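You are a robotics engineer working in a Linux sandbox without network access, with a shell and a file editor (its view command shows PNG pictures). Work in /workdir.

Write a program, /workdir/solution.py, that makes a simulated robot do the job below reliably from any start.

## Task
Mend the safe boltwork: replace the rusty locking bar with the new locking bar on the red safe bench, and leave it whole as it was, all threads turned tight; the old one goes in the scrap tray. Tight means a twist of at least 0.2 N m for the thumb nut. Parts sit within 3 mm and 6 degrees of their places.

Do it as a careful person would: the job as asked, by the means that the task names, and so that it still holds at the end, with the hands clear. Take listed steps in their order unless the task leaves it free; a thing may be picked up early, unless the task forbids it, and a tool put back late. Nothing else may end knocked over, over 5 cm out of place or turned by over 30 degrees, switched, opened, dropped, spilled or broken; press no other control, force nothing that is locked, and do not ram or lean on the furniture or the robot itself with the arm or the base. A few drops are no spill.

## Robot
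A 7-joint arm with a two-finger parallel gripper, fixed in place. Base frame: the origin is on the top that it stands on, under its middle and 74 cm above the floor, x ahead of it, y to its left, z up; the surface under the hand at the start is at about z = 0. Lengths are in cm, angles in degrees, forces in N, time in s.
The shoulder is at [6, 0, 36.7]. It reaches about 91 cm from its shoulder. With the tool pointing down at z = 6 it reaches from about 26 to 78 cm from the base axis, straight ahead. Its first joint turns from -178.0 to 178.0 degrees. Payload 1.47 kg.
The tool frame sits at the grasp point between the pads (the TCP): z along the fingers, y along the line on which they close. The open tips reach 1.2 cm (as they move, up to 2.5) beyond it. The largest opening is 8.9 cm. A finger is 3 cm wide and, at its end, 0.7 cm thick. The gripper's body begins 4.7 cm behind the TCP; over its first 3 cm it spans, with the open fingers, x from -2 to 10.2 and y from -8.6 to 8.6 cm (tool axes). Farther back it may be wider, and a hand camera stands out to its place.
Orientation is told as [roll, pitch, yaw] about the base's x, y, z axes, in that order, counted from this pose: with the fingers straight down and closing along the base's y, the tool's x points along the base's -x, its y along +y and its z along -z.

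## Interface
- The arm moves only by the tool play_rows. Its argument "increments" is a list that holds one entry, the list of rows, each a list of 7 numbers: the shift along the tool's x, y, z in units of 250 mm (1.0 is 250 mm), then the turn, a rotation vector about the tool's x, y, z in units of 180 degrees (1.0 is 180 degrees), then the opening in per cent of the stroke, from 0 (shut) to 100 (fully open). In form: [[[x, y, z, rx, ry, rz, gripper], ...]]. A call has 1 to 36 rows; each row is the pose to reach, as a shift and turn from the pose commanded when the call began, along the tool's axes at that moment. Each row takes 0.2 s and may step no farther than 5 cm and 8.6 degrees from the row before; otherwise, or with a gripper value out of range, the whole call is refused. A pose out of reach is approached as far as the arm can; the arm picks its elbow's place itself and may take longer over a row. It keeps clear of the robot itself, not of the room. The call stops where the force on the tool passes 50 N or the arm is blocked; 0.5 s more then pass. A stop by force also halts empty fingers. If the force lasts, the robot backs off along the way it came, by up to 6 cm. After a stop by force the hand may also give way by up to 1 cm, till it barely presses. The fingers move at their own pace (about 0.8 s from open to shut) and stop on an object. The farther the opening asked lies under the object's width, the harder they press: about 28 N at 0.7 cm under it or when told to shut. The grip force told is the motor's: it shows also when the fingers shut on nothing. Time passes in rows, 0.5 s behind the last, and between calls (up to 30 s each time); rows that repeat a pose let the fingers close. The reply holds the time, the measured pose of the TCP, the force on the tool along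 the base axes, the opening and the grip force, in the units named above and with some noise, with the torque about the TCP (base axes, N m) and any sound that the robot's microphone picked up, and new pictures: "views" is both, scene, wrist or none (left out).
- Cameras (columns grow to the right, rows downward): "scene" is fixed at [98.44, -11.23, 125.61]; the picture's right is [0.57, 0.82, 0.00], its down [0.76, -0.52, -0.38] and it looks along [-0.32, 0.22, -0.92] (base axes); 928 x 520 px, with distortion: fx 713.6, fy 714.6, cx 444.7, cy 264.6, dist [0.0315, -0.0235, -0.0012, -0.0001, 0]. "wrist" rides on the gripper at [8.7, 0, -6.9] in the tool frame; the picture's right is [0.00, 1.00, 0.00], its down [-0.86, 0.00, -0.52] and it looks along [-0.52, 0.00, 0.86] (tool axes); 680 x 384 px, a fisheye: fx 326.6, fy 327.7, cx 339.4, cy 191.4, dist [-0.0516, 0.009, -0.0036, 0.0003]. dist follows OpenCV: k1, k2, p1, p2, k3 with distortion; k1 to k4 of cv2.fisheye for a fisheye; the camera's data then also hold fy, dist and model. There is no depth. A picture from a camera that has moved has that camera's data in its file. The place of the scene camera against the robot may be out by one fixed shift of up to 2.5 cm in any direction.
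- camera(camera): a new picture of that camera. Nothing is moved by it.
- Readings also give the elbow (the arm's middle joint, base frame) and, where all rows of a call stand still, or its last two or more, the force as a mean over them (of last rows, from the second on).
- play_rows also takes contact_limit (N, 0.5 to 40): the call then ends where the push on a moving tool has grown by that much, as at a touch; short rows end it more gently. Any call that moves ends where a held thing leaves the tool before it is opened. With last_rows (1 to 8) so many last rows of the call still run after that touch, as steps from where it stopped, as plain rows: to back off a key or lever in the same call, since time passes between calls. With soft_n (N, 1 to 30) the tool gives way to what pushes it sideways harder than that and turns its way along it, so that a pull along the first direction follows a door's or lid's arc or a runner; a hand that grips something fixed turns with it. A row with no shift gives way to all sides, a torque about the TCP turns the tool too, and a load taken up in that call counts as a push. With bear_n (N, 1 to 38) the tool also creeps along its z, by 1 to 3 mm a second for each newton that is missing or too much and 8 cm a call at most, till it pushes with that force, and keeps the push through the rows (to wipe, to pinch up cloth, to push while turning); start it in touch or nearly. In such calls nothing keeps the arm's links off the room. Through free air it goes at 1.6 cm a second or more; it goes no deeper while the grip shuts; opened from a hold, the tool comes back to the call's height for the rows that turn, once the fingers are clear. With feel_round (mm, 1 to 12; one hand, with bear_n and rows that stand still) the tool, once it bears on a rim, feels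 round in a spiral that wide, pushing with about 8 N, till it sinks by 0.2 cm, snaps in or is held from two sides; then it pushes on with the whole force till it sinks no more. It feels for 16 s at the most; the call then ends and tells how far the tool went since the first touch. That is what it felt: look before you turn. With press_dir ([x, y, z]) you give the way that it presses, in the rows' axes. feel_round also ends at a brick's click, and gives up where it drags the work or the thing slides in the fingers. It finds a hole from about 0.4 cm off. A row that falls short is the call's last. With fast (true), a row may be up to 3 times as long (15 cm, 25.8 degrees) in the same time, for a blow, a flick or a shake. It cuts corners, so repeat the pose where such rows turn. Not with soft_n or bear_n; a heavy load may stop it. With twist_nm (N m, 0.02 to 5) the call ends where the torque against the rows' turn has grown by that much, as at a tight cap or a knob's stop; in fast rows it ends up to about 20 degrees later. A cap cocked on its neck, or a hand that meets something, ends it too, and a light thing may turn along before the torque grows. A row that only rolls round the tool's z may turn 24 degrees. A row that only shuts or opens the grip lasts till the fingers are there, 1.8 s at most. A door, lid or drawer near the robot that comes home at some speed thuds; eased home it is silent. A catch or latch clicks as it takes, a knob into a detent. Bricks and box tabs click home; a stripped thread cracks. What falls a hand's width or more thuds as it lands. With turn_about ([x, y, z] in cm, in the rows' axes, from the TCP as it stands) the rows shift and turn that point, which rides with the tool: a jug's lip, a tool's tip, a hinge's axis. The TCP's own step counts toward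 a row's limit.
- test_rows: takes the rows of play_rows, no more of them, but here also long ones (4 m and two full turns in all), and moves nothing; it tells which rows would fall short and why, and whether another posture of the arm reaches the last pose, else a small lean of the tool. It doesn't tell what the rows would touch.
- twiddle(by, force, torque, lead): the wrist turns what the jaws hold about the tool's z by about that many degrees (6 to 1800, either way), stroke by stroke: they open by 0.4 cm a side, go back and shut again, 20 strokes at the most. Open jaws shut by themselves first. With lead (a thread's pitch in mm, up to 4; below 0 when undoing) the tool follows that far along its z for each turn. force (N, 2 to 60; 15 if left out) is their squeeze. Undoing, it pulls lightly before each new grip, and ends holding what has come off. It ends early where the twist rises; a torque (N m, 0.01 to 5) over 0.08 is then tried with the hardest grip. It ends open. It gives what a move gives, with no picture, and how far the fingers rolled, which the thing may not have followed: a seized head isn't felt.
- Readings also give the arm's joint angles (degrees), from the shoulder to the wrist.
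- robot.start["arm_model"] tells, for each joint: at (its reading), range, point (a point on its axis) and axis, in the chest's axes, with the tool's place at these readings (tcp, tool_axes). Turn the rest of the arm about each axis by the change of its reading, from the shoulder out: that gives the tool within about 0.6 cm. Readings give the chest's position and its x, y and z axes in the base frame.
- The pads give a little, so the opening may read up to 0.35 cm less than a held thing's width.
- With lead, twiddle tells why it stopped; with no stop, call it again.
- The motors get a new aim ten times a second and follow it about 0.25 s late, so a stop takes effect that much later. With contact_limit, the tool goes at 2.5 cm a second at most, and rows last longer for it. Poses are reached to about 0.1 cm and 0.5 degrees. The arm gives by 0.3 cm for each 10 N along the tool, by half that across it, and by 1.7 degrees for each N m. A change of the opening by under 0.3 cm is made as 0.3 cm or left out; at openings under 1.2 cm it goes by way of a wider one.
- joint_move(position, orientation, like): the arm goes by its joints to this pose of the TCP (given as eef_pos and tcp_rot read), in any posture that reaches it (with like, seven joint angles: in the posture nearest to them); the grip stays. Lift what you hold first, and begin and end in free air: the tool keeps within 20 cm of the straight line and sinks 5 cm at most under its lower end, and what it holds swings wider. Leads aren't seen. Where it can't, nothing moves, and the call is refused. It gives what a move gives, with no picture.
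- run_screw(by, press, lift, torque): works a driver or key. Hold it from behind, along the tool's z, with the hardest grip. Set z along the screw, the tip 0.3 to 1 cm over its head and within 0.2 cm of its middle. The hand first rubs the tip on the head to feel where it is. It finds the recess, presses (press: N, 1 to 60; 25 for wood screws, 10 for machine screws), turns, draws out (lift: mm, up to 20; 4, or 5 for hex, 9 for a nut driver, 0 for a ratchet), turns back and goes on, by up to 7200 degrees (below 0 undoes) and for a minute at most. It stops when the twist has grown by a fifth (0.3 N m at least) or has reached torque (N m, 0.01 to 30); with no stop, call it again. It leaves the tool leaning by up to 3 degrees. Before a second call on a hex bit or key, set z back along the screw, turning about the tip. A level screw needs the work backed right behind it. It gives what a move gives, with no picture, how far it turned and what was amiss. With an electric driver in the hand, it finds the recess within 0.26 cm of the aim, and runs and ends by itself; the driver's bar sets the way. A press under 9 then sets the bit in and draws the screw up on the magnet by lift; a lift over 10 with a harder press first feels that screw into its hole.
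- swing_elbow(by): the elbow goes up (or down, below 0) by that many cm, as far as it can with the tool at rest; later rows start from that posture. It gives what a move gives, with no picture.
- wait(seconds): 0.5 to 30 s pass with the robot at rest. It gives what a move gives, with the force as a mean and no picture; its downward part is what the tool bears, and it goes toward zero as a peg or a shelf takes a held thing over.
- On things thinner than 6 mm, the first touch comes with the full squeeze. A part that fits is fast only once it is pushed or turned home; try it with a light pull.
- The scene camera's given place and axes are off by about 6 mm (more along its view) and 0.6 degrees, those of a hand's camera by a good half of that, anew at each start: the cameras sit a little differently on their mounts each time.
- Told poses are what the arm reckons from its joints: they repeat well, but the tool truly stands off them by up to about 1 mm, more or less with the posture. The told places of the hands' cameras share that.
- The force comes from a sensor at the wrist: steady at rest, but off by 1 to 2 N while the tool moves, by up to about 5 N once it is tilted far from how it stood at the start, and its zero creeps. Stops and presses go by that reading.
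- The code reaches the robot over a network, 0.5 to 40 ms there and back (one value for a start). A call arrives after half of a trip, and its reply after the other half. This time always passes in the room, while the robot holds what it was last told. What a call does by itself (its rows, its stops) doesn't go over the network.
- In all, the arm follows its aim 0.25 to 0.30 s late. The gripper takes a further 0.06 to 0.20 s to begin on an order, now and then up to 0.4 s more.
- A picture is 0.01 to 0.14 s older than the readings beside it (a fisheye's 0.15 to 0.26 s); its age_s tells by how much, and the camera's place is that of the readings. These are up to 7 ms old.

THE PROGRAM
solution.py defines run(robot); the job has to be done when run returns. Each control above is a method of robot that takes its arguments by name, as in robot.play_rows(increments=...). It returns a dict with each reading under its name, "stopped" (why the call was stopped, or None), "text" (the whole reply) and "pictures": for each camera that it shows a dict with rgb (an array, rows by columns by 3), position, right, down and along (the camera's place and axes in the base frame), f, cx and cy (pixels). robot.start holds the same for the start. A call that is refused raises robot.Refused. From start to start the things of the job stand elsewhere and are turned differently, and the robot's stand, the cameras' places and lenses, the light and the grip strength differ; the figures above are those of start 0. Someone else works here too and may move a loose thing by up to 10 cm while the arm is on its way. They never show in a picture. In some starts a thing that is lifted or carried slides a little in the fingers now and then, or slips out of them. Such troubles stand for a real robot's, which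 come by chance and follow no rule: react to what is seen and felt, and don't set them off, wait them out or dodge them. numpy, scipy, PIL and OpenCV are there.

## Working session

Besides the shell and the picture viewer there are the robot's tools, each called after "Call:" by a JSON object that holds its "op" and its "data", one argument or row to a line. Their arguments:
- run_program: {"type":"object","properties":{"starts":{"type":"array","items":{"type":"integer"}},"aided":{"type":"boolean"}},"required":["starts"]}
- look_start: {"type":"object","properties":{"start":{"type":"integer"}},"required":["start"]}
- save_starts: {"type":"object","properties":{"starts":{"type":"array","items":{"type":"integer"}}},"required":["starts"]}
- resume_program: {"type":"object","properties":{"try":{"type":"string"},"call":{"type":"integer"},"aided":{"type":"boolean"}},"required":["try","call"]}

Start 0 reads:
time_s: 0.0
eef_pos: [44.46, 14.06, 36.84]
tcp_rot: [0.0, -0.1, 0.0]
ft_force: [-0.1, 0.0, 0.0]
ft_torque: [0.01, -0.01, 0.0]
width: 8.88
grip_force: 0.1
joint angles: [95.5, -33.6, -61.7, 122.0, -30.0, 77.3, -134.4]
elbow: [11.99, -13.59, 62.5]
chest position: [-0.0, -0.01, 36.7]
chest axes: [[1.0, 0.0004, 0.0], [-0.0004, 1.0, 0.0], [0.0, 0.0, 1.0]]
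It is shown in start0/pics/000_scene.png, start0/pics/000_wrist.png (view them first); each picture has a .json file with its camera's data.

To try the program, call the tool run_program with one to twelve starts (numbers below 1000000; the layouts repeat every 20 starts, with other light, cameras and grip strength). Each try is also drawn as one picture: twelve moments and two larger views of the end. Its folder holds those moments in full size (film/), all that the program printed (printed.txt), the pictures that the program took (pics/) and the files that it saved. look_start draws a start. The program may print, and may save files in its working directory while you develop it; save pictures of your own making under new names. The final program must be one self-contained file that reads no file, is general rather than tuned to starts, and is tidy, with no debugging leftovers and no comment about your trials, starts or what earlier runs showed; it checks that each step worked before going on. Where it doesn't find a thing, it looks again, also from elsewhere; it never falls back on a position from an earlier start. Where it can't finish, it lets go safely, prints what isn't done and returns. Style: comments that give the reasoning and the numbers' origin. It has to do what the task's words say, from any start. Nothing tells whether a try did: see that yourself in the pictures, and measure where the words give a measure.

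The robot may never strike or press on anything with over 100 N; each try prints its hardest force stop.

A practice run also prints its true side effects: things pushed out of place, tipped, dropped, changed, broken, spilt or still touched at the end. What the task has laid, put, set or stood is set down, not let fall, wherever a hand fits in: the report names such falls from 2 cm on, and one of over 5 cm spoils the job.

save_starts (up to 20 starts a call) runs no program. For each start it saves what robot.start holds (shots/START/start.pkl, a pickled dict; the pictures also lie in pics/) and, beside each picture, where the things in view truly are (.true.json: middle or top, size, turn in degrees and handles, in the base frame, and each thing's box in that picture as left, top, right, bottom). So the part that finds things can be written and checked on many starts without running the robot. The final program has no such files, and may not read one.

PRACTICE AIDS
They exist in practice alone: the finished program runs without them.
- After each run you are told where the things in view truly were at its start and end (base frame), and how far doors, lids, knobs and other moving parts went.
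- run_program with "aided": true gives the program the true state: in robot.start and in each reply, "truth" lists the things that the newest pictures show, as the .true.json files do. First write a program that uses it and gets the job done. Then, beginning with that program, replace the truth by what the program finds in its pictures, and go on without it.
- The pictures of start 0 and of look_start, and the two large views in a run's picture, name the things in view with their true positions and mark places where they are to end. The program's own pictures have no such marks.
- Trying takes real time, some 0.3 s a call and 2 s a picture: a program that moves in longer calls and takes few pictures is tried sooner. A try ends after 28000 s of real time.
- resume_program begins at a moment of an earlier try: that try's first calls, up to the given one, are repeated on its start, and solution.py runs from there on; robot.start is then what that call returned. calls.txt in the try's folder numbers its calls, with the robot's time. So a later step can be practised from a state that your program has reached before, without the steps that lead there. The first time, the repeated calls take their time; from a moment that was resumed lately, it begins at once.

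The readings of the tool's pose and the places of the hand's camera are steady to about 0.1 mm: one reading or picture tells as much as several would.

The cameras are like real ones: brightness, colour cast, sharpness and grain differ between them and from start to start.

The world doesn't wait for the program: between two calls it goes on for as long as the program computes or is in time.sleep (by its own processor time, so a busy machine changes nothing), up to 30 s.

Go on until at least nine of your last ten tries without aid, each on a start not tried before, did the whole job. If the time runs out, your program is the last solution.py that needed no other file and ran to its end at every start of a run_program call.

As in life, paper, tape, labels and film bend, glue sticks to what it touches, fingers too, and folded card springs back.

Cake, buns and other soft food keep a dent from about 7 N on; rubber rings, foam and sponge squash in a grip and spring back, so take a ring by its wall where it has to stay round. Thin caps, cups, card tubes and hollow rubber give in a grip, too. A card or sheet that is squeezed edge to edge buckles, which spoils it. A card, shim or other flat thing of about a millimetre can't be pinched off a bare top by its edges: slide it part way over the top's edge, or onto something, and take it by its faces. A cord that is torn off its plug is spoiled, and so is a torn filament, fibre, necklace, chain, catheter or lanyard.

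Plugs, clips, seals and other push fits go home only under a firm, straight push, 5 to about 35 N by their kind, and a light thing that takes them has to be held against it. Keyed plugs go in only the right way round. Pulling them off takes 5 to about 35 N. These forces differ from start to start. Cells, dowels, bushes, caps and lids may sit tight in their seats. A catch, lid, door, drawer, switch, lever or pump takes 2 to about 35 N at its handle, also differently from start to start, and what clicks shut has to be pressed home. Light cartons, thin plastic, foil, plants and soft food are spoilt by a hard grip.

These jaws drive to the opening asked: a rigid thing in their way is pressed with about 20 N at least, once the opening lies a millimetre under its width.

```bash
cd /workdir; ls -laR . | head -50; cat start0/pics/*.json; nproc; python3 -c "import cv2, scipy, numpy; print(cv2.__version__, scipy.__version__, numpy.__version__)"
```

```text
.:
total 16
drwxr-xr-x  4 agent agent 4096 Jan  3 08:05 .
drwxr-xr-x 22 root  root  4096 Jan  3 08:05 ..
drwxr-xr-x  2 agent agent 4096 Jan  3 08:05 pics
drwxr-xr-x  3 agent agent 4096 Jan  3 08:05 start0

./pics:
total 8
drwxr-xr-x 2 agent agent 4096 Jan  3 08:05 .
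drwxr-xr-x 4 agent agent 4096 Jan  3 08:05 ..

./start0:
total 12
drwxr-xr-x 3 agent agent 4096 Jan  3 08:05 .
drwxr-xr-x 4 agent agent 4096 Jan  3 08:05 ..
drwxr-xr-x 2 agent agent 4096 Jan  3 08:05 pics

./start0/pics:
total 984
drwxr-xr-x 2 agent agent   4096 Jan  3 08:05 .
drwxr-xr-x 3 agent agent   4096 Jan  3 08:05 ..
-rw-r--r-- 1 agent agent    275 Jan  1  1970 000_scene.json
-rw-r--r-- 1 agent agent 612969 Jan  1  1970 000_scene.png
-rw-r--r-- 1 agent agent    267 Jan  1  1970 000_wrist.json
-rw-r--r-- 1 agent agent 374300 Jan  1  1970 000_wrist.png
{"position": [98.44, -11.23, 125.61], "right": [0.5656, 0.8247, 0.0], "down": [0.7615, -0.5223, -0.3837], "along": [-0.3164, 0.217, -0.9235], "f": 713.6, "cx": 444.7, "cy": 264.6, "fy": 714.6, "dist": [0.0315, -0.0235, -0.0012, -0.0001, 0], "model": "radial", "age_s": 0.039}{"position": [35.85, 14.05, 43.78], "right": [0.0007, 1.0, -0.002], "down": [0.8557, 0.0005, 0.5176], "along": [0.5176, -0.002, -0.8557], "f": 326.6, "cx": 339.4, "cy": 191.4, "fy": 327.7, "dist": [-0.0516, 0.009, -0.0036, 0.0003], "model": "fisheye", "age_s": 0.185}2
4.12.0 1.16.1 2.3.5
```

View /workdir/start0/pics/000_scene.png

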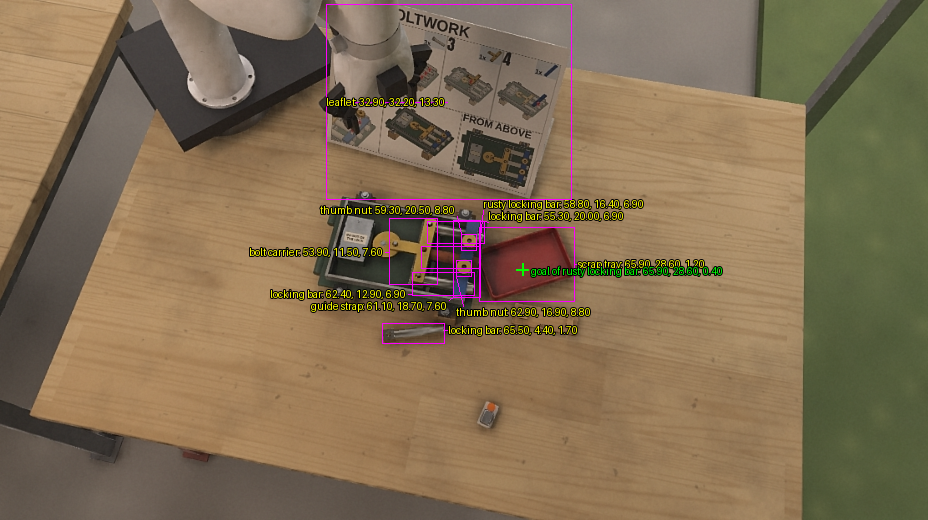

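View /workdir/start0/pics/000_wrist.png

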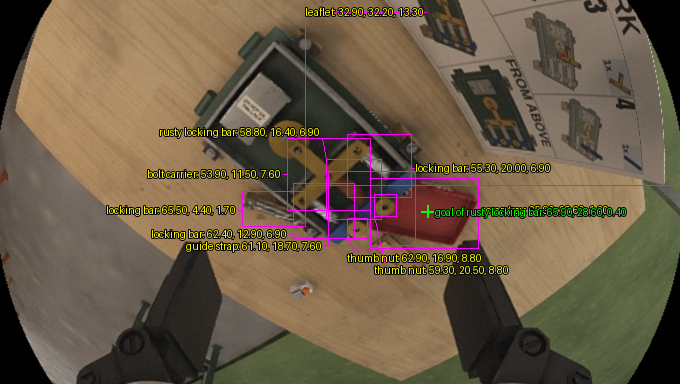

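Call:
{"op": "save_starts", "data": {
  "starts": [0,1,2,3,4,5,6,7,8,9,10,11,12,13,14,15,16,17,18,19]
}}

```text
shots/0: start.pkl, pics/000_scene.true.json, pics/000_wrist.true.json
shots/1: start.pkl, pics/000_scene.true.json, pics/000_wrist.true.json
shots/2: start.pkl, pics/000_scene.true.json, pics/000_wrist.true.json
shots/3: start.pkl, pics/000_scene.true.json, pics/000_wrist.true.json
shots/4: start.pkl, pics/000_scene.true.json, pics/000_wrist.true.json
shots/5: start.pkl, pics/000_scene.true.json, pics/000_wrist.true.json
shots/6: start.pkl, pics/000_scene.true.json, pics/000_wrist.true.json
shots/7: start.pkl, pics/000_scene.true.json, pics/000_wrist.true.json
shots/8: start.pkl, pics/000_scene.true.json, pics/000_wrist.true.json
shots/9: start.pkl, pics/000_scene.true.json, pics/000_wrist.true.json
shots/10: start.pkl, pics/000_scene.true.json, pics/000_wrist.true.json
shots/11: start.pkl, pics/000_scene.true.json, pics/000_wrist.true.json
shots/12: start.pkl, pics/000_scene.true.json, pics/000_wrist.true.json
shots/13: start.pkl, pics/000_scene.true.json, pics/000_wrist.true.json
shots/14: start.pkl, pics/000_scene.true.json, pics/000_wrist.true.json
shots/15: start.pkl, pics/000_scene.true.json, pics/000_wrist.true.json
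shots/16: start.pkl, pics/000_scene.true.json, pics/000_wrist.true.json
shots/17: start.pkl, pics/000_scene.true.json, pics/000_wrist.true.json
shots/18: start.pkl, pics/000_scene.true.json, pics/000_wrist.true.json
shots/19: start.pkl, pics/000_scene.true.json, pics/000_wrist.true.json
```

```bash
cd /workdir; ls -R shots/0 pics; python3 -c "
import json,pickle
for k in ['scene','wrist']:
    d=json.load(open(f'shots/0/pics/000_{k}.true.json'))
    print(type(d))
    for t in (d if isinstance(d,list) else d.items()): print(t)
s=pickle.load(open('shots/0/start.pkl','rb'))
for k,v in s.items():
    if k!='pictures': print(k,v)
for k,v in s['pictures'].items(): print(k,{a:(b if a!='rgb' else b.shape) for a,b in v.items()})
"
```

```text
pics:

shots/0:
pics
start.pkl

shots/0/pics:
000_scene.json
000_scene.png
000_scene.true.json
000_wrist.json
000_wrist.png
000_wrist.true.json
<class 'dict'>
('time_s', 0.0)
('things', [{'name': 'locking bar', 'centre': [62.4, 12.9, 6.9], 'size': [10.8, 2.0, 3.3], 'yaw': 45.0, 'tilt': 0, 'foot_top_z': [5.2, 8.5], 'box': [412, 272, 474, 295]}, {'name': 'locking bar', 'centre': [65.5, 4.4, 1.7], 'size': [10.8, 2.0, 3.3], 'yaw': 65.0, 'tilt': 0, 'foot_top_z': [0.0, 3.3], 'box': [382, 323, 444, 343]}, {'name': 'locking bar', 'centre': [55.3, 20.0, 6.9], 'size': [10.8, 2.0, 3.3], 'yaw': 45.0, 'tilt': 0, 'foot_top_z': [5.2, 8.5], 'box': [427, 221, 484, 243]}, {'name': 'bolt carrier', 'centre': [53.9, 11.5, 7.6], 'size': [7.3, 12.4, 0.7], 'yaw': 45.0, 'tilt': 0, 'foot_top_z': [7.2, 7.9], 'box': [389, 218, 437, 284]}, {'name': 'guide strap', 'centre': [61.1, 18.7, 7.6], 'size': [2.2, 14.4, 0.7], 'yaw': 45.0, 'tilt': 0, 'foot_top_z': [7.3, 8.0], 'box': [453, 220, 480, 297]}, {'name': 'thumb nut', 'centre': [62.9, 16.9, 8.8], 'size': [2.6, 2.6, 1.6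], 'yaw': 45.0, 'tilt': 0, 'foot_top_z': [8.0, 9.6], 'box': [456, 260, 471, 276]}, {'name': 'thumb nut', 'centre': [59.3, 20.5, 8.8], 'size': [2.6, 2.6, 1.6], 'yaw': 45.0, 'tilt': 0, 'foot_top_z': [8.0, 9.6], 'box': [461, 234, 476, 250]}, {'name': 'rusty locking bar', 'centre': [58.8, 16.4, 6.9], 'size': [10.8, 2.0, 3.3], 'yaw': 45.0, 'tilt': 0, 'foot_top_z': [5.2, 8.5], 'box': [421, 246, 479, 268]}, {'name': 'scrap tray', 'top': [65.9, 28.6, 0.4], 'size': [15.2, 9.2], 'yaw': -106.0}, {'name': 'leaflet', 'centre': [32.9, 32.2, 13.3], 'size': [42.0, 19.3, 26.5], 'yaw': 38.0, 'tilt': 0, 'foot_top_z': [0.0, 26.5], 'box': [326, 4, 571, 199]}, {'name': 'scrap tray', 'centre': [65.9, 28.6, 1.2], 'size': [16.0, 10.0, 2.4], 'yaw': -106.0, 'tilt': 0, 'foot_top_z': [0.0, 2.4], 'box': [479, 227, 574, 301]}])
<class 'dict'>
('time_s', 0.0)
('things', [{'name': 'locking bar', 'centre': [62.4, 12.9, 6.9], 'size': [10.8, 2.0, 3.3], 'yaw': 45.0, 'tilt': 0, 'foot_top_z': [5.2, 8.5], 'box': [293, 183, 354, 238]}, {'name': 'locking bar', 'centre': [65.5, 4.4, 1.7], 'size': [10.8, 2.0, 3.3], 'yaw': 65.0, 'tilt': 0, 'foot_top_z': [0.0, 3.3], 'box': [242, 191, 305, 226]}, {'name': 'locking bar', 'centre': [55.3, 20.0, 6.9], 'size': [10.8, 2.0, 3.3], 'yaw': 45.0, 'tilt': 0, 'foot_top_z': [5.2, 8.5], 'box': [347, 134, 411, 197]}, {'name': 'bolt carrier', 'centre': [53.9, 11.5, 7.6], 'size': [7.3, 12.4, 0.7], 'yaw': 45.0, 'tilt': 0, 'foot_top_z': [7.2, 7.9], 'box': [287, 138, 370, 210]}, {'name': 'guide strap', 'centre': [61.1, 18.7, 7.6], 'size': [2.2, 14.4, 0.7], 'yaw': 45.0, 'tilt': 0, 'foot_top_z': [7.3, 8.0], 'box': [328, 171, 415, 245]}, {'name': 'thumb nut', 'centre': [62.9, 16.9, 8.8], 'size': [2.6, 2.6, 1.6], 'yaw': 45.0, 'tilt': 0, 'foot_top_z': [8.0, 9.6], 'box': [347, 218, 367, 238]},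 {'name': 'thumb nut', 'centre': [59.3, 20.5, 8.8], 'size': [2.6, 2.6, 1.6], 'yaw': 45.0, 'tilt': 0, 'foot_top_z': [8.0, 9.6], 'box': [374, 194, 396, 216]}, {'name': 'rusty locking bar', 'centre': [58.8, 16.4, 6.9], 'size': [10.8, 2.0, 3.3], 'yaw': 45.0, 'tilt': 0, 'foot_top_z': [5.2, 8.5], 'box': [326, 159, 381, 219]}, {'name': 'scrap tray', 'top': [65.9, 28.6, 0.4], 'size': [15.2, 9.2], 'yaw': -106.0}, {'name': 'leaflet', 'centre': [32.9, 32.2, 13.3], 'size': [42.0, 19.3, 26.5], 'yaw': 38.0, 'tilt': 0, 'foot_top_z': [0.0, 26.5], 'box': [305, -158, 681, 185]}, {'name': 'scrap tray', 'centre': [65.9, 28.6, 1.2], 'size': [16.0, 10.0, 2.4], 'yaw': -106.0, 'tilt': 0, 'foot_top_z': [0.0, 2.4], 'box': [370, 178, 478, 248]}])
stopped None
text time_s: 0.0
eef_pos: [44.46, 14.06, 36.84]
tcp_rot: [0.0, -0.1, 0.0]
ft_force: [-0.1, 0.0, 0.0]
ft_torque: [0.01, -0.01, 0.0]
width: 8.88
grip_force: 0.1
joint angles: [95.5, -33.6, -61.7, 122.0, -30.0, 77.3, -134.4]
elbow: [11.99, -13.59, 62.5]
chest position: [-0.0, -0.01, 36.7]
chest axes: [[1.0, 0.0004, 0.0], [-0.0004, 1.0, 0.0], [0.0, 0.0, 1.0]]
time_s 0.0
eef_pos [44.46, 14.06, 36.84]
tcp_rot [0.0, -0.1, 0.0]
ft_force [-0.1, 0.0, 0.0]
ft_torque [0.01, -0.01, 0.0]
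width 8.88
grip_force 0.1
joint angles [95.5, -33.6, -61.7, 122.0, -30.0, 77.3, -134.4]
elbow [11.99, -13.59, 62.5]
chest position [-0.0, -0.01, 36.7]
chest axes [[1.0, 0.0004, 0.0], [-0.0004, 1.0, 0.0], [0.0, 0.0, 1.0]]
arm_model {'at': [95.53, -33.56, -61.68, 122.04, -29.99, 77.29, -134.35], 'range': [[-175.0, 175.0], [-116.0, 118.0], [-175.0, 175.0], [-3.0, 181.0], [-175.0, 175.0], [-95.0, 178.0], [-175.0, 175.0]], 'point': [[6.0, 0.0, 0.0], [6.0, 0.0, 0.0], [7.56, -16.12, 24.42], [11.96, -13.61, 25.8], [39.12, 8.63, 24.82], [39.12, 8.63, 24.82], [44.45, 14.05, 15.12]], 'axis': [[0.0, 0.0, 1.0], [-0.9953, -0.0963, 0.0], [0.0533, -0.5502, 0.8333], [-0.5428, 0.6845, 0.4866], [0.6822, 0.6973, -0.2199], [-0.715, 0.6991, -0.0013], [0.001, -0.0008, -1.0]], 'slides': [False, False, False, False, False, False, False], 'tcp': [44.46, 14.04, 0.14], 'tool_axes': [[-1.0, 0.0001, -0.001], [0.0001, 1.0, -0.0008], [0.001, -0.0008, -1.0]]}
scene {'position': array([ 98.44, -11.23, 125.61]), 'right': array([0.5656, 0.8247, 0.    ]), 'down': array([ 0.7615, -0.5223, -0.3837]), 'along': array([-0.3164,  0.217 , -0.9235]), 'f': 713.6, 'cx': 444.7, 'cy': 264.6, 'fy': 714.6, 'dist': array([ 0.0315, -0.0235, -0.0012, -0.0001,  0.    ]), 'model': 'radial', 'age_s': 0.039, 'rgb': (520, 928, 3)}
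wrist {'position': array([35.85, 14.05, 43.78]), 'right': array([ 7.e-04,  1.e+00, -2.e-03]), 'down': array([8.557e-01, 5.000e-04, 5.176e-01]), 'along': array([ 0.5176, -0.002 , -0.8557]), 'f': 326.6, 'cx': 339.4, 'cy': 191.4, 'fy': 327.7, 'dist': array([-0.0516,  0.009 , -0.0036,  0.0003]), 'model': 'fisheye', 'age_s': 0.185, 'rgb': (384, 680, 3)}
```

```bash
cd /workdir; mkdir -p tmp; python3 -c "
import json,pickle,numpy as np,cv2
for k in ['scene','wrist']:
  for g in range(0,20,4):
    ims=[pickle.load(open(f'shots/{i}/start.pkl','rb'))['pictures'][k]['rgb'] for i in range(g,g+4)]
    print([im.shape for im in ims])
    H=max(i.shape[0] for i in ims);W=max(i.shape[1] for i in ims)
    ims=[np.pad(i,((0,H-i.shape[0]),(0,W-i.shape[1]),(0,0))) for i in ims]
    cv2.imwrite(f'tmp/{k}{g}.png',np.vstack([np.hstack(ims[:2]),np.hstack(ims[2:])])[...,::-1])
for i in range(20):
    s=pickle.load(open(f'shots/{i}/start.pkl','rb'))
    print(i,s['eef_pos'],s['tcp_rot'],s['pictures']['scene']['position'],s['pictures']['scene']['f'],s['pictures']['wrist']['f'],s['chest position'],s['joint angles'])
    d=json.load(open(f'shots/{i}/pics/000_scene.true.json'))
    print('   '+'; '.join(f\"{t['name'][:7]} {t['centre']} {t['yaw']}\" for t in d['things'] if 'centre' in t))
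"
```

```text
[(520, 928, 3), (520, 928, 3), (520, 928, 3), (520, 928, 3)]
[(520, 928, 3), (520, 928, 3), (520, 928, 3), (520, 928, 3)]
[(520, 928, 3), (520, 928, 3), (520, 928, 3), (520, 928, 3)]
[(520, 928, 3), (520, 928, 3), (520, 928, 3), (520, 928, 3)]
[(520, 928, 3), (520, 928, 3), (520, 928, 3), (520, 928, 3)]
[(384, 680, 3), (384, 680, 3), (384, 680, 3), (384, 680, 3)]
[(384, 680, 3), (384, 680, 3), (384, 680, 3), (384, 680, 3)]
[(384, 680, 3), (384, 680, 3), (384, 680, 3), (384, 680, 3)]
[(384, 680, 3), (384, 680, 3), (384, 680, 3), (384, 680, 3)]
[(384, 680, 3), (384, 680, 3), (384, 680, 3), (384, 680, 3)]
0 [44.46, 14.06, 36.84] [0.0, -0.1, 0.0] [ 98.44 -11.23 125.61] 713.6 326.6 [-0.0, -0.01, 36.7] [95.5, -33.6, -61.7, 122.0, -30.0, 77.3, -134.4]
   locking [62.4, 12.9, 6.9] 45.0; locking [65.5, 4.4, 1.7] 65.0; locking [55.3, 20.0, 6.9] 45.0; bolt ca [53.9, 11.5, 7.6] 45.0; guide s [61.1, 18.7, 7.6] 45.0; thumb n [62.9, 16.9, 8.8] 45.0; thumb n [59.3, 20.5, 8.8] 45.0; rusty l [58.8, 16.4, 6.9] 45.0; leaflet [32.9, 32.2, 13.3] 38.0; scrap t [65.9, 28.6, 1.2] -106.0
1 [-16.52, 50.6, 38.14] [0.0, 0.0, -0.2] [63.87  2.59 73.26] 713.6 326.6 [0.01, -0.0, 36.68] [108.8, 15.1, 6.1, 89.1, -1.6, 75.9, -64.7]
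   locking [35.0, 53.2, 6.9] 90.0; locking [41.3, 67.4, 1.7] 48.0; locking [25.0, 53.2, 6.9] 90.0; bolt ca [30.0, 46.3, 7.6] 90.0; guide s [30.0, 56.4, 7.6] 90.0; thumb n [32.5, 56.4, 8.8] 90.0; thumb n [27.5, 56.4, 8.8] 90.0; rusty l [30.0, 53.2, 6.9] 90.0; leaflet [-0.1, 45.8, 13.3] 93.0
2 [39.93, 4.72, 35.96] [0.0, 0.0, 0.0] [ 68.33 -49.85  96.78] 479.1 326.6 [0.02, 0.02, 36.7] [80.0, -51.7, -52.7, 133.4, -38.8, 85.5, -135.4]
   locking [53.2, -35.0, 6.9] 0.0; locking [52.4, -44.9, 1.7] 168.0; locking [53.2, -25.0, 6.9] 0.0; bolt ca [46.2, -30.0, 7.6] 0.0; guide s [56.4, -30.0, 7.6] 0.0; thumb n [56.4, -32.5, 8.8] 0.0; thumb n [56.4, -27.5, 8.8] 0.0; rusty l [53.2, -30.0, 6.9] 0.0; leaflet [64.9, 2.5, 13.3] 8.0
3 [25.85, 30.38, 29.3] [0.0, 0.0, 0.0] [40.4  56.95 96.65] 654.8 326.6 [0.0, 0.01, 36.68] [50.2, -18.5, 6.3, 141.4, 2.3, 57.0, -125.1]
   locking [30.0, 48.2, 6.9] 90.0; locking [40.5, 55.3, 1.7] 31.0; locking [20.0, 48.2, 6.9] 90.0; bolt ca [25.0, 41.3, 7.6] 90.0; guide s [25.0, 51.4, 7.6] 90.0; thumb n [27.5, 51.4, 8.8] 90.0; thumb n [22.5, 51.4, 8.8] 90.0; rusty l [25.0, 48.2, 6.9] 90.0; scrap t [16.3, 60.7, 1.2] -91.0
4 [45.09, -10.41, 36.67] [0.0, 0.0, 0.1] [46.75 -1.25 94.3 ] 713.6 326.6 [0.02, 0.02, 36.69] [-100.4, -47.3, 63.8, 121.7, 41.4, 85.5, 129.6]
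   locking [55.3, 20.0, 6.9] 45.0; locking [71.2, 22.1, 1.7] 100.0; locking [48.2, 27.0, 6.9] 45.0; bolt ca [46.8, 18.6, 7.6] 45.0; guide s [54.0, 25.8, 7.6] 45.0; thumb n [55.8, 24.0, 8.8] 45.0; thumb n [52.2, 27.5, 8.8] 45.0; rusty l [51.8, 23.5, 6.9] 45.0
5 [46.0, 4.79, 35.34] [-0.1, 0.0, 0.0] [ 15.07 -43.1  124.  ] 713.6 326.6 [0.01, -0.0, 36.69] [89.7, -44.6, -64.4, 124.0, -39.8, 81.6, -139.4]
   locking [48.2, -19.9, 6.9] -45.0; locking [53.2, -35.8, 2.0] 51.0; locking [55.3, -12.9, 6.9] -45.0; bolt ca [46.8, -11.5, 7.6] -45.0; guide s [54.0, -18.7, 7.6] -45.0; thumb n [52.3, -20.4, 8.8] -45.0; thumb n [55.8, -16.9, 8.8] -45.0; rusty l [51.8, -16.4, 6.9] -45.0; leaflet [79.2, 8.5, 13.3] -48.0
6 [13.5, 35.1, 36.02] [0.1, 0.0, -0.1] [44.45 58.86 94.74] 647.4 326.6 [-0.01, -0.0, 36.69] [70.7, -22.9, 6.2, 133.8, 2.7, 69.0, -104.4]
   locking [30.0, 48.2, 6.9] 90.0; locking [36.3, 41.1, 1.7] -80.0; locking [20.0, 48.2, 6.9] 90.0; bolt ca [25.0, 41.3, 7.6] 90.0; guide s [25.0, 51.4, 7.6] 90.0; thumb n [27.5, 51.4, 8.8] 90.0; thumb n [22.5, 51.4, 8.8] 90.0; rusty l [25.0, 48.2, 6.9] 90.0; leaflet [-8.1, 50.8, 13.3] 91.0
7 [45.83, 6.65, 29.67] [0.0, 0.0, 0.0] [ 87.52 -53.53  79.41] 575.5 326.6 [-0.0, 0.0, 36.7] [87.7, -35.1, -69.1, 131.3, -35.6, 67.3, -141.8]
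   locking [48.2, -30.0, 6.9] 0.0; locking [71.5, -35.5, 1.7] -13.0; locking [48.2, -20.0, 6.9] 0.0; bolt ca [41.2, -25.0, 7.6] 0.0; guide s [51.4, -25.0, 7.6] 0.0; thumb n [51.4, -27.5, 8.8] 0.0; thumb n [51.4, -22.5, 8.8] 0.0; rusty l [48.2, -25.0, 6.9] 0.0; leaflet [60.5, 0.6, 13.3] -1.0; scrap t [64.9, -19.4, 1.2] 20.0
8 [44.79, 11.69, 31.79] [0.0, 0.0, 0.0] [65.36 33.54 96.41] 713.6 326.6 [-0.02, 0.0, 36.72] [93.4, -34.5, -66.3, 128.9, -33.5, 70.2, -135.8]
   locking [34.1, 41.2, 6.9] 45.0; locking [46.6, 42.7, 1.7] 71.0; locking [27.0, 48.2, 6.9] 45.0; bolt ca [25.6, 39.8, 7.6] 45.0; guide s [32.8, 47.0, 7.6] 45.0; thumb n [34.6, 45.2, 8.8] 45.0; thumb n [31.0, 48.7, 8.8] 45.0; rusty l [30.5, 44.7, 6.9] 45.0; motor b [56.6, 35.4, 1.1] 31.0
9 [16.78, 33.6, 34.27] [0.0, 0.0, 0.0] [ 50.34 -14.46 131.85] 713.6 326.6 [0.0, -0.0, 36.71] [65.0, -23.4, 6.3, 137.1, 2.8, 66.3, -110.3]
   locking [53.2, 15.0, 6.9] 0.0; locking [51.8, 33.9, 1.7] 151.0; locking [53.2, 25.0, 6.9] 0.0; bolt ca [46.3, 20.0, 7.6] 0.0; guide s [56.4, 20.0, 7.6] 0.0; thumb n [56.4, 17.5, 8.8] 0.0; thumb n [56.4, 22.5, 8.8] 0.0; rusty l [53.2, 20.0, 6.9] 0.0; leaflet [46.7, 52.4, 13.3] 3.0
10 [40.06, -12.84, 35.01] [0.0, 0.0, 0.1] [78.36 21.92 96.11] 634.9 326.6 [0.02, 0.01, 36.68] [-26.7, -21.4, 5.3, 134.2, 2.1, 67.1, 157.4]
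   locking [58.8, 16.4, 6.9] 45.0; locking [74.2, 29.2, 2.2] 180.0; locking [51.8, 23.5, 6.9] 45.0; bolt ca [50.4, 15.0, 7.6] 45.0; guide s [57.5, 22.2, 7.6] 45.0; thumb n [59.3, 20.5, 8.8] 45.0; thumb n [55.8, 24.0, 8.8] 45.0; rusty l [55.3, 20.0, 6.9] 45.0
11 [45.54, -8.5, 28.8] [0.0, 0.0, 0.1] [89.32 14.94 90.74] 633.1 326.6 [0.01, -0.0, 36.67] [-101.2, -54.6, 72.2, 129.9, 52.1, 79.6, 126.7]
   locking [62.4, 12.9, 6.9] 45.0; locking [78.4, 14.6, 1.7] -157.0; locking [55.3, 20.0, 6.9] 45.0; bolt ca [53.9, 11.5, 7.6] 45.0; guide s [61.1, 18.7, 7.6] 45.0; thumb n [62.9, 16.9, 8.8] 45.0; thumb n [59.3, 20.5, 8.8] 45.0; rusty l [58.8, 16.4, 6.9] 45.0
12 [44.82, 29.02, 33.92] [0.0, 0.0, 0.0] [ 55.54 123.81 109.77] 713.6 326.6 [0.02, 0.02, 36.69] [29.6, 2.5, 7.3, 112.1, -0.3, 65.5, -143.0]
   locking [25.0, 53.2, 6.9] 90.0; locking [34.3, 76.7, 1.7] 76.0; locking [15.0, 53.2, 6.9] 90.0; bolt ca [20.0, 46.3, 7.6] 90.0; guide s [20.0, 56.4, 7.6] 90.0; thumb n [22.5, 56.4, 8.8] 90.0; thumb n [17.5, 56.4, 8.8] 90.0; rusty l [20.0, 53.2, 6.9] 90.0
13 [45.63, -7.74, 35.27] [0.0, 0.0, 0.0] [74.37  5.13 95.36] 639.9 326.6 [-0.0, -0.0, 36.7] [-98.1, -50.4, 65.0, 123.3, 44.5, 85.6, 131.4]
   locking [58.8, 16.4, 6.9] 45.0; locking [65.4, 9.2, 1.7] -3.0; locking [51.8, 23.5, 6.9] 45.0; bolt ca [50.4, 15.0, 7.6] 45.0; guide s [57.5, 22.2, 7.6] 45.0; thumb n [59.3, 20.5, 8.8] 45.0; thumb n [55.8, 24.0, 8.8] 45.0; rusty l [55.3, 20.0, 6.9] 45.0
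14 [27.49, 33.09, 32.97] [0.0, 0.0, 0.0] [ 77.34  52.65 123.19] 713.6 326.6 [-0.01, -0.0, 36.69] [50.9, -14.4, 5.7, 131.5, 1.6, 62.9, -124.3]
   locking [34.1, 41.2, 6.9] 45.0; locking [44.9, 37.0, 1.7] -161.0; locking [27.0, 48.2, 6.9] 45.0; bolt ca [25.6, 39.8, 7.6] 45.0; guide s [32.8, 47.0, 7.6] 45.0; thumb n [34.6, 45.2, 8.8] 45.0; thumb n [31.0, 48.7, 8.8] 45.0; rusty l [30.5, 44.7, 6.9] 45.0; scrap t [38.3, 59.7, 1.2] 6.0; motor b [56.6, 35.4, 1.1] 31.0
15 [-12.13, 51.77, 28.3] [0.0, 0.0, 0.0] [43.25 10.6  79.79] 713.6 326.6 [0.0, -0.0, 36.7] [103.7, 17.2, 6.3, 102.5, -2.2, 60.4, -69.2]
   locking [30.0, 53.2, 6.9] 90.0; locking [32.9, 64.9, 1.7] 24.0; locking [20.0, 53.2, 6.9] 90.0; bolt ca [25.0, 46.3, 7.6] 90.0; guide s [25.0, 56.4, 7.6] 90.0; thumb n [27.5, 56.4, 8.8] 90.0; thumb n [22.5, 56.4, 8.8] 90.0; rusty l [25.0, 53.2, 6.9] 90.0; leaflet [-2.8, 47.0, 13.3] 89.0; scrap t [17.2, 69.0, 1.2] 119.0
16 [19.83, 35.41, 29.37] [0.0, 0.0, 0.1] [ 45.6  -44.1   68.61] 713.6 326.6 [-0.01, -0.01, 36.71] [61.3, -15.0, 7.0, 138.2, 2.2, 56.8, -113.2]
   locking [62.4, 12.9, 6.9] 45.0; locking [80.0, 21.3, 1.9] -94.0; locking [55.3, 20.0, 6.9] 45.0; bolt ca [53.9, 11.5, 7.6] 45.0; guide s [61.1, 18.7, 7.6] 45.0; thumb n [62.9, 16.9, 8.8] 45.0; thumb n [59.3, 20.5, 8.8] 45.0; rusty l [58.8, 16.4, 6.9] 45.0; leaflet [35.2, 39.2, 13.3] 51.0
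17 [17.04, -40.35, 34.85] [-0.1, 0.0, 0.1] [ 27.85 -60.46  95.31] 692.4 326.6 [0.01, -0.02, 36.71] [-78.8, -10.6, 3.8, 124.8, 0.8, 65.8, 104.6]
   locking [27.0, -41.1, 6.9] -45.0; locking [40.8, -52.0, 1.5] -82.0; locking [34.1, -34.1, 6.9] -45.0; bolt ca [25.6, -32.7, 7.6] -45.0; guide s [32.8, -39.9, 7.6] -45.0; thumb n [31.1, -41.6, 8.8] -45.0; thumb n [34.6, -38.1, 8.8] -45.0; rusty l [30.6, -37.6, 6.9] -45.0; motor b [21.2, -63.6, 1.1] -59.0
18 [5.51, -37.95, 32.37] [0.0, 0.0, 0.1] [ -9.61 -75.22  94.52] 601.5 326.6 [-0.01, -0.0, 36.7] [-96.9, -17.0, 5.7, 134.9, 1.9, 62.1, 87.6]
   locking [12.9, -62.4, 6.9] -45.0; locking [5.0, -67.2, 1.7] 59.0; locking [20.0, -55.3, 6.9] -45.0; bolt ca [11.5, -53.9, 7.6] -45.0; guide s [18.7, -61.1, 7.6] -45.0; thumb n [16.9, -62.9, 8.8] -45.0; thumb n [20.4, -59.3, 8.8] -45.0; rusty l [16.4, -58.8, 6.9] -45.0; leaflet [42.3, -41.8, 13.3] -58.0
19 [26.46, -39.8, 38.61] [-0.1, -0.1, -0.1] [ 53.82 -60.56  95.73] 713.6 326.6 [-0.0, -0.01, 36.69] [-64.8, -6.1, 1.9, 114.0, 0.2, 72.0, 117.1]
   locking [53.2, -40.0, 6.9] 0.0; locking [59.0, -50.8, 1.7] -134.0; locking [53.2, -30.0, 6.9] 0.0; bolt ca [46.2, -35.0, 7.6] 0.0; guide s [56.4, -35.0, 7.6] 0.0; thumb n [56.4, -37.5, 8.8] 0.0; thumb n [56.4, -32.5, 8.8] 0.0; rusty l [53.2, -35.0, 6.9] 0.0
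```

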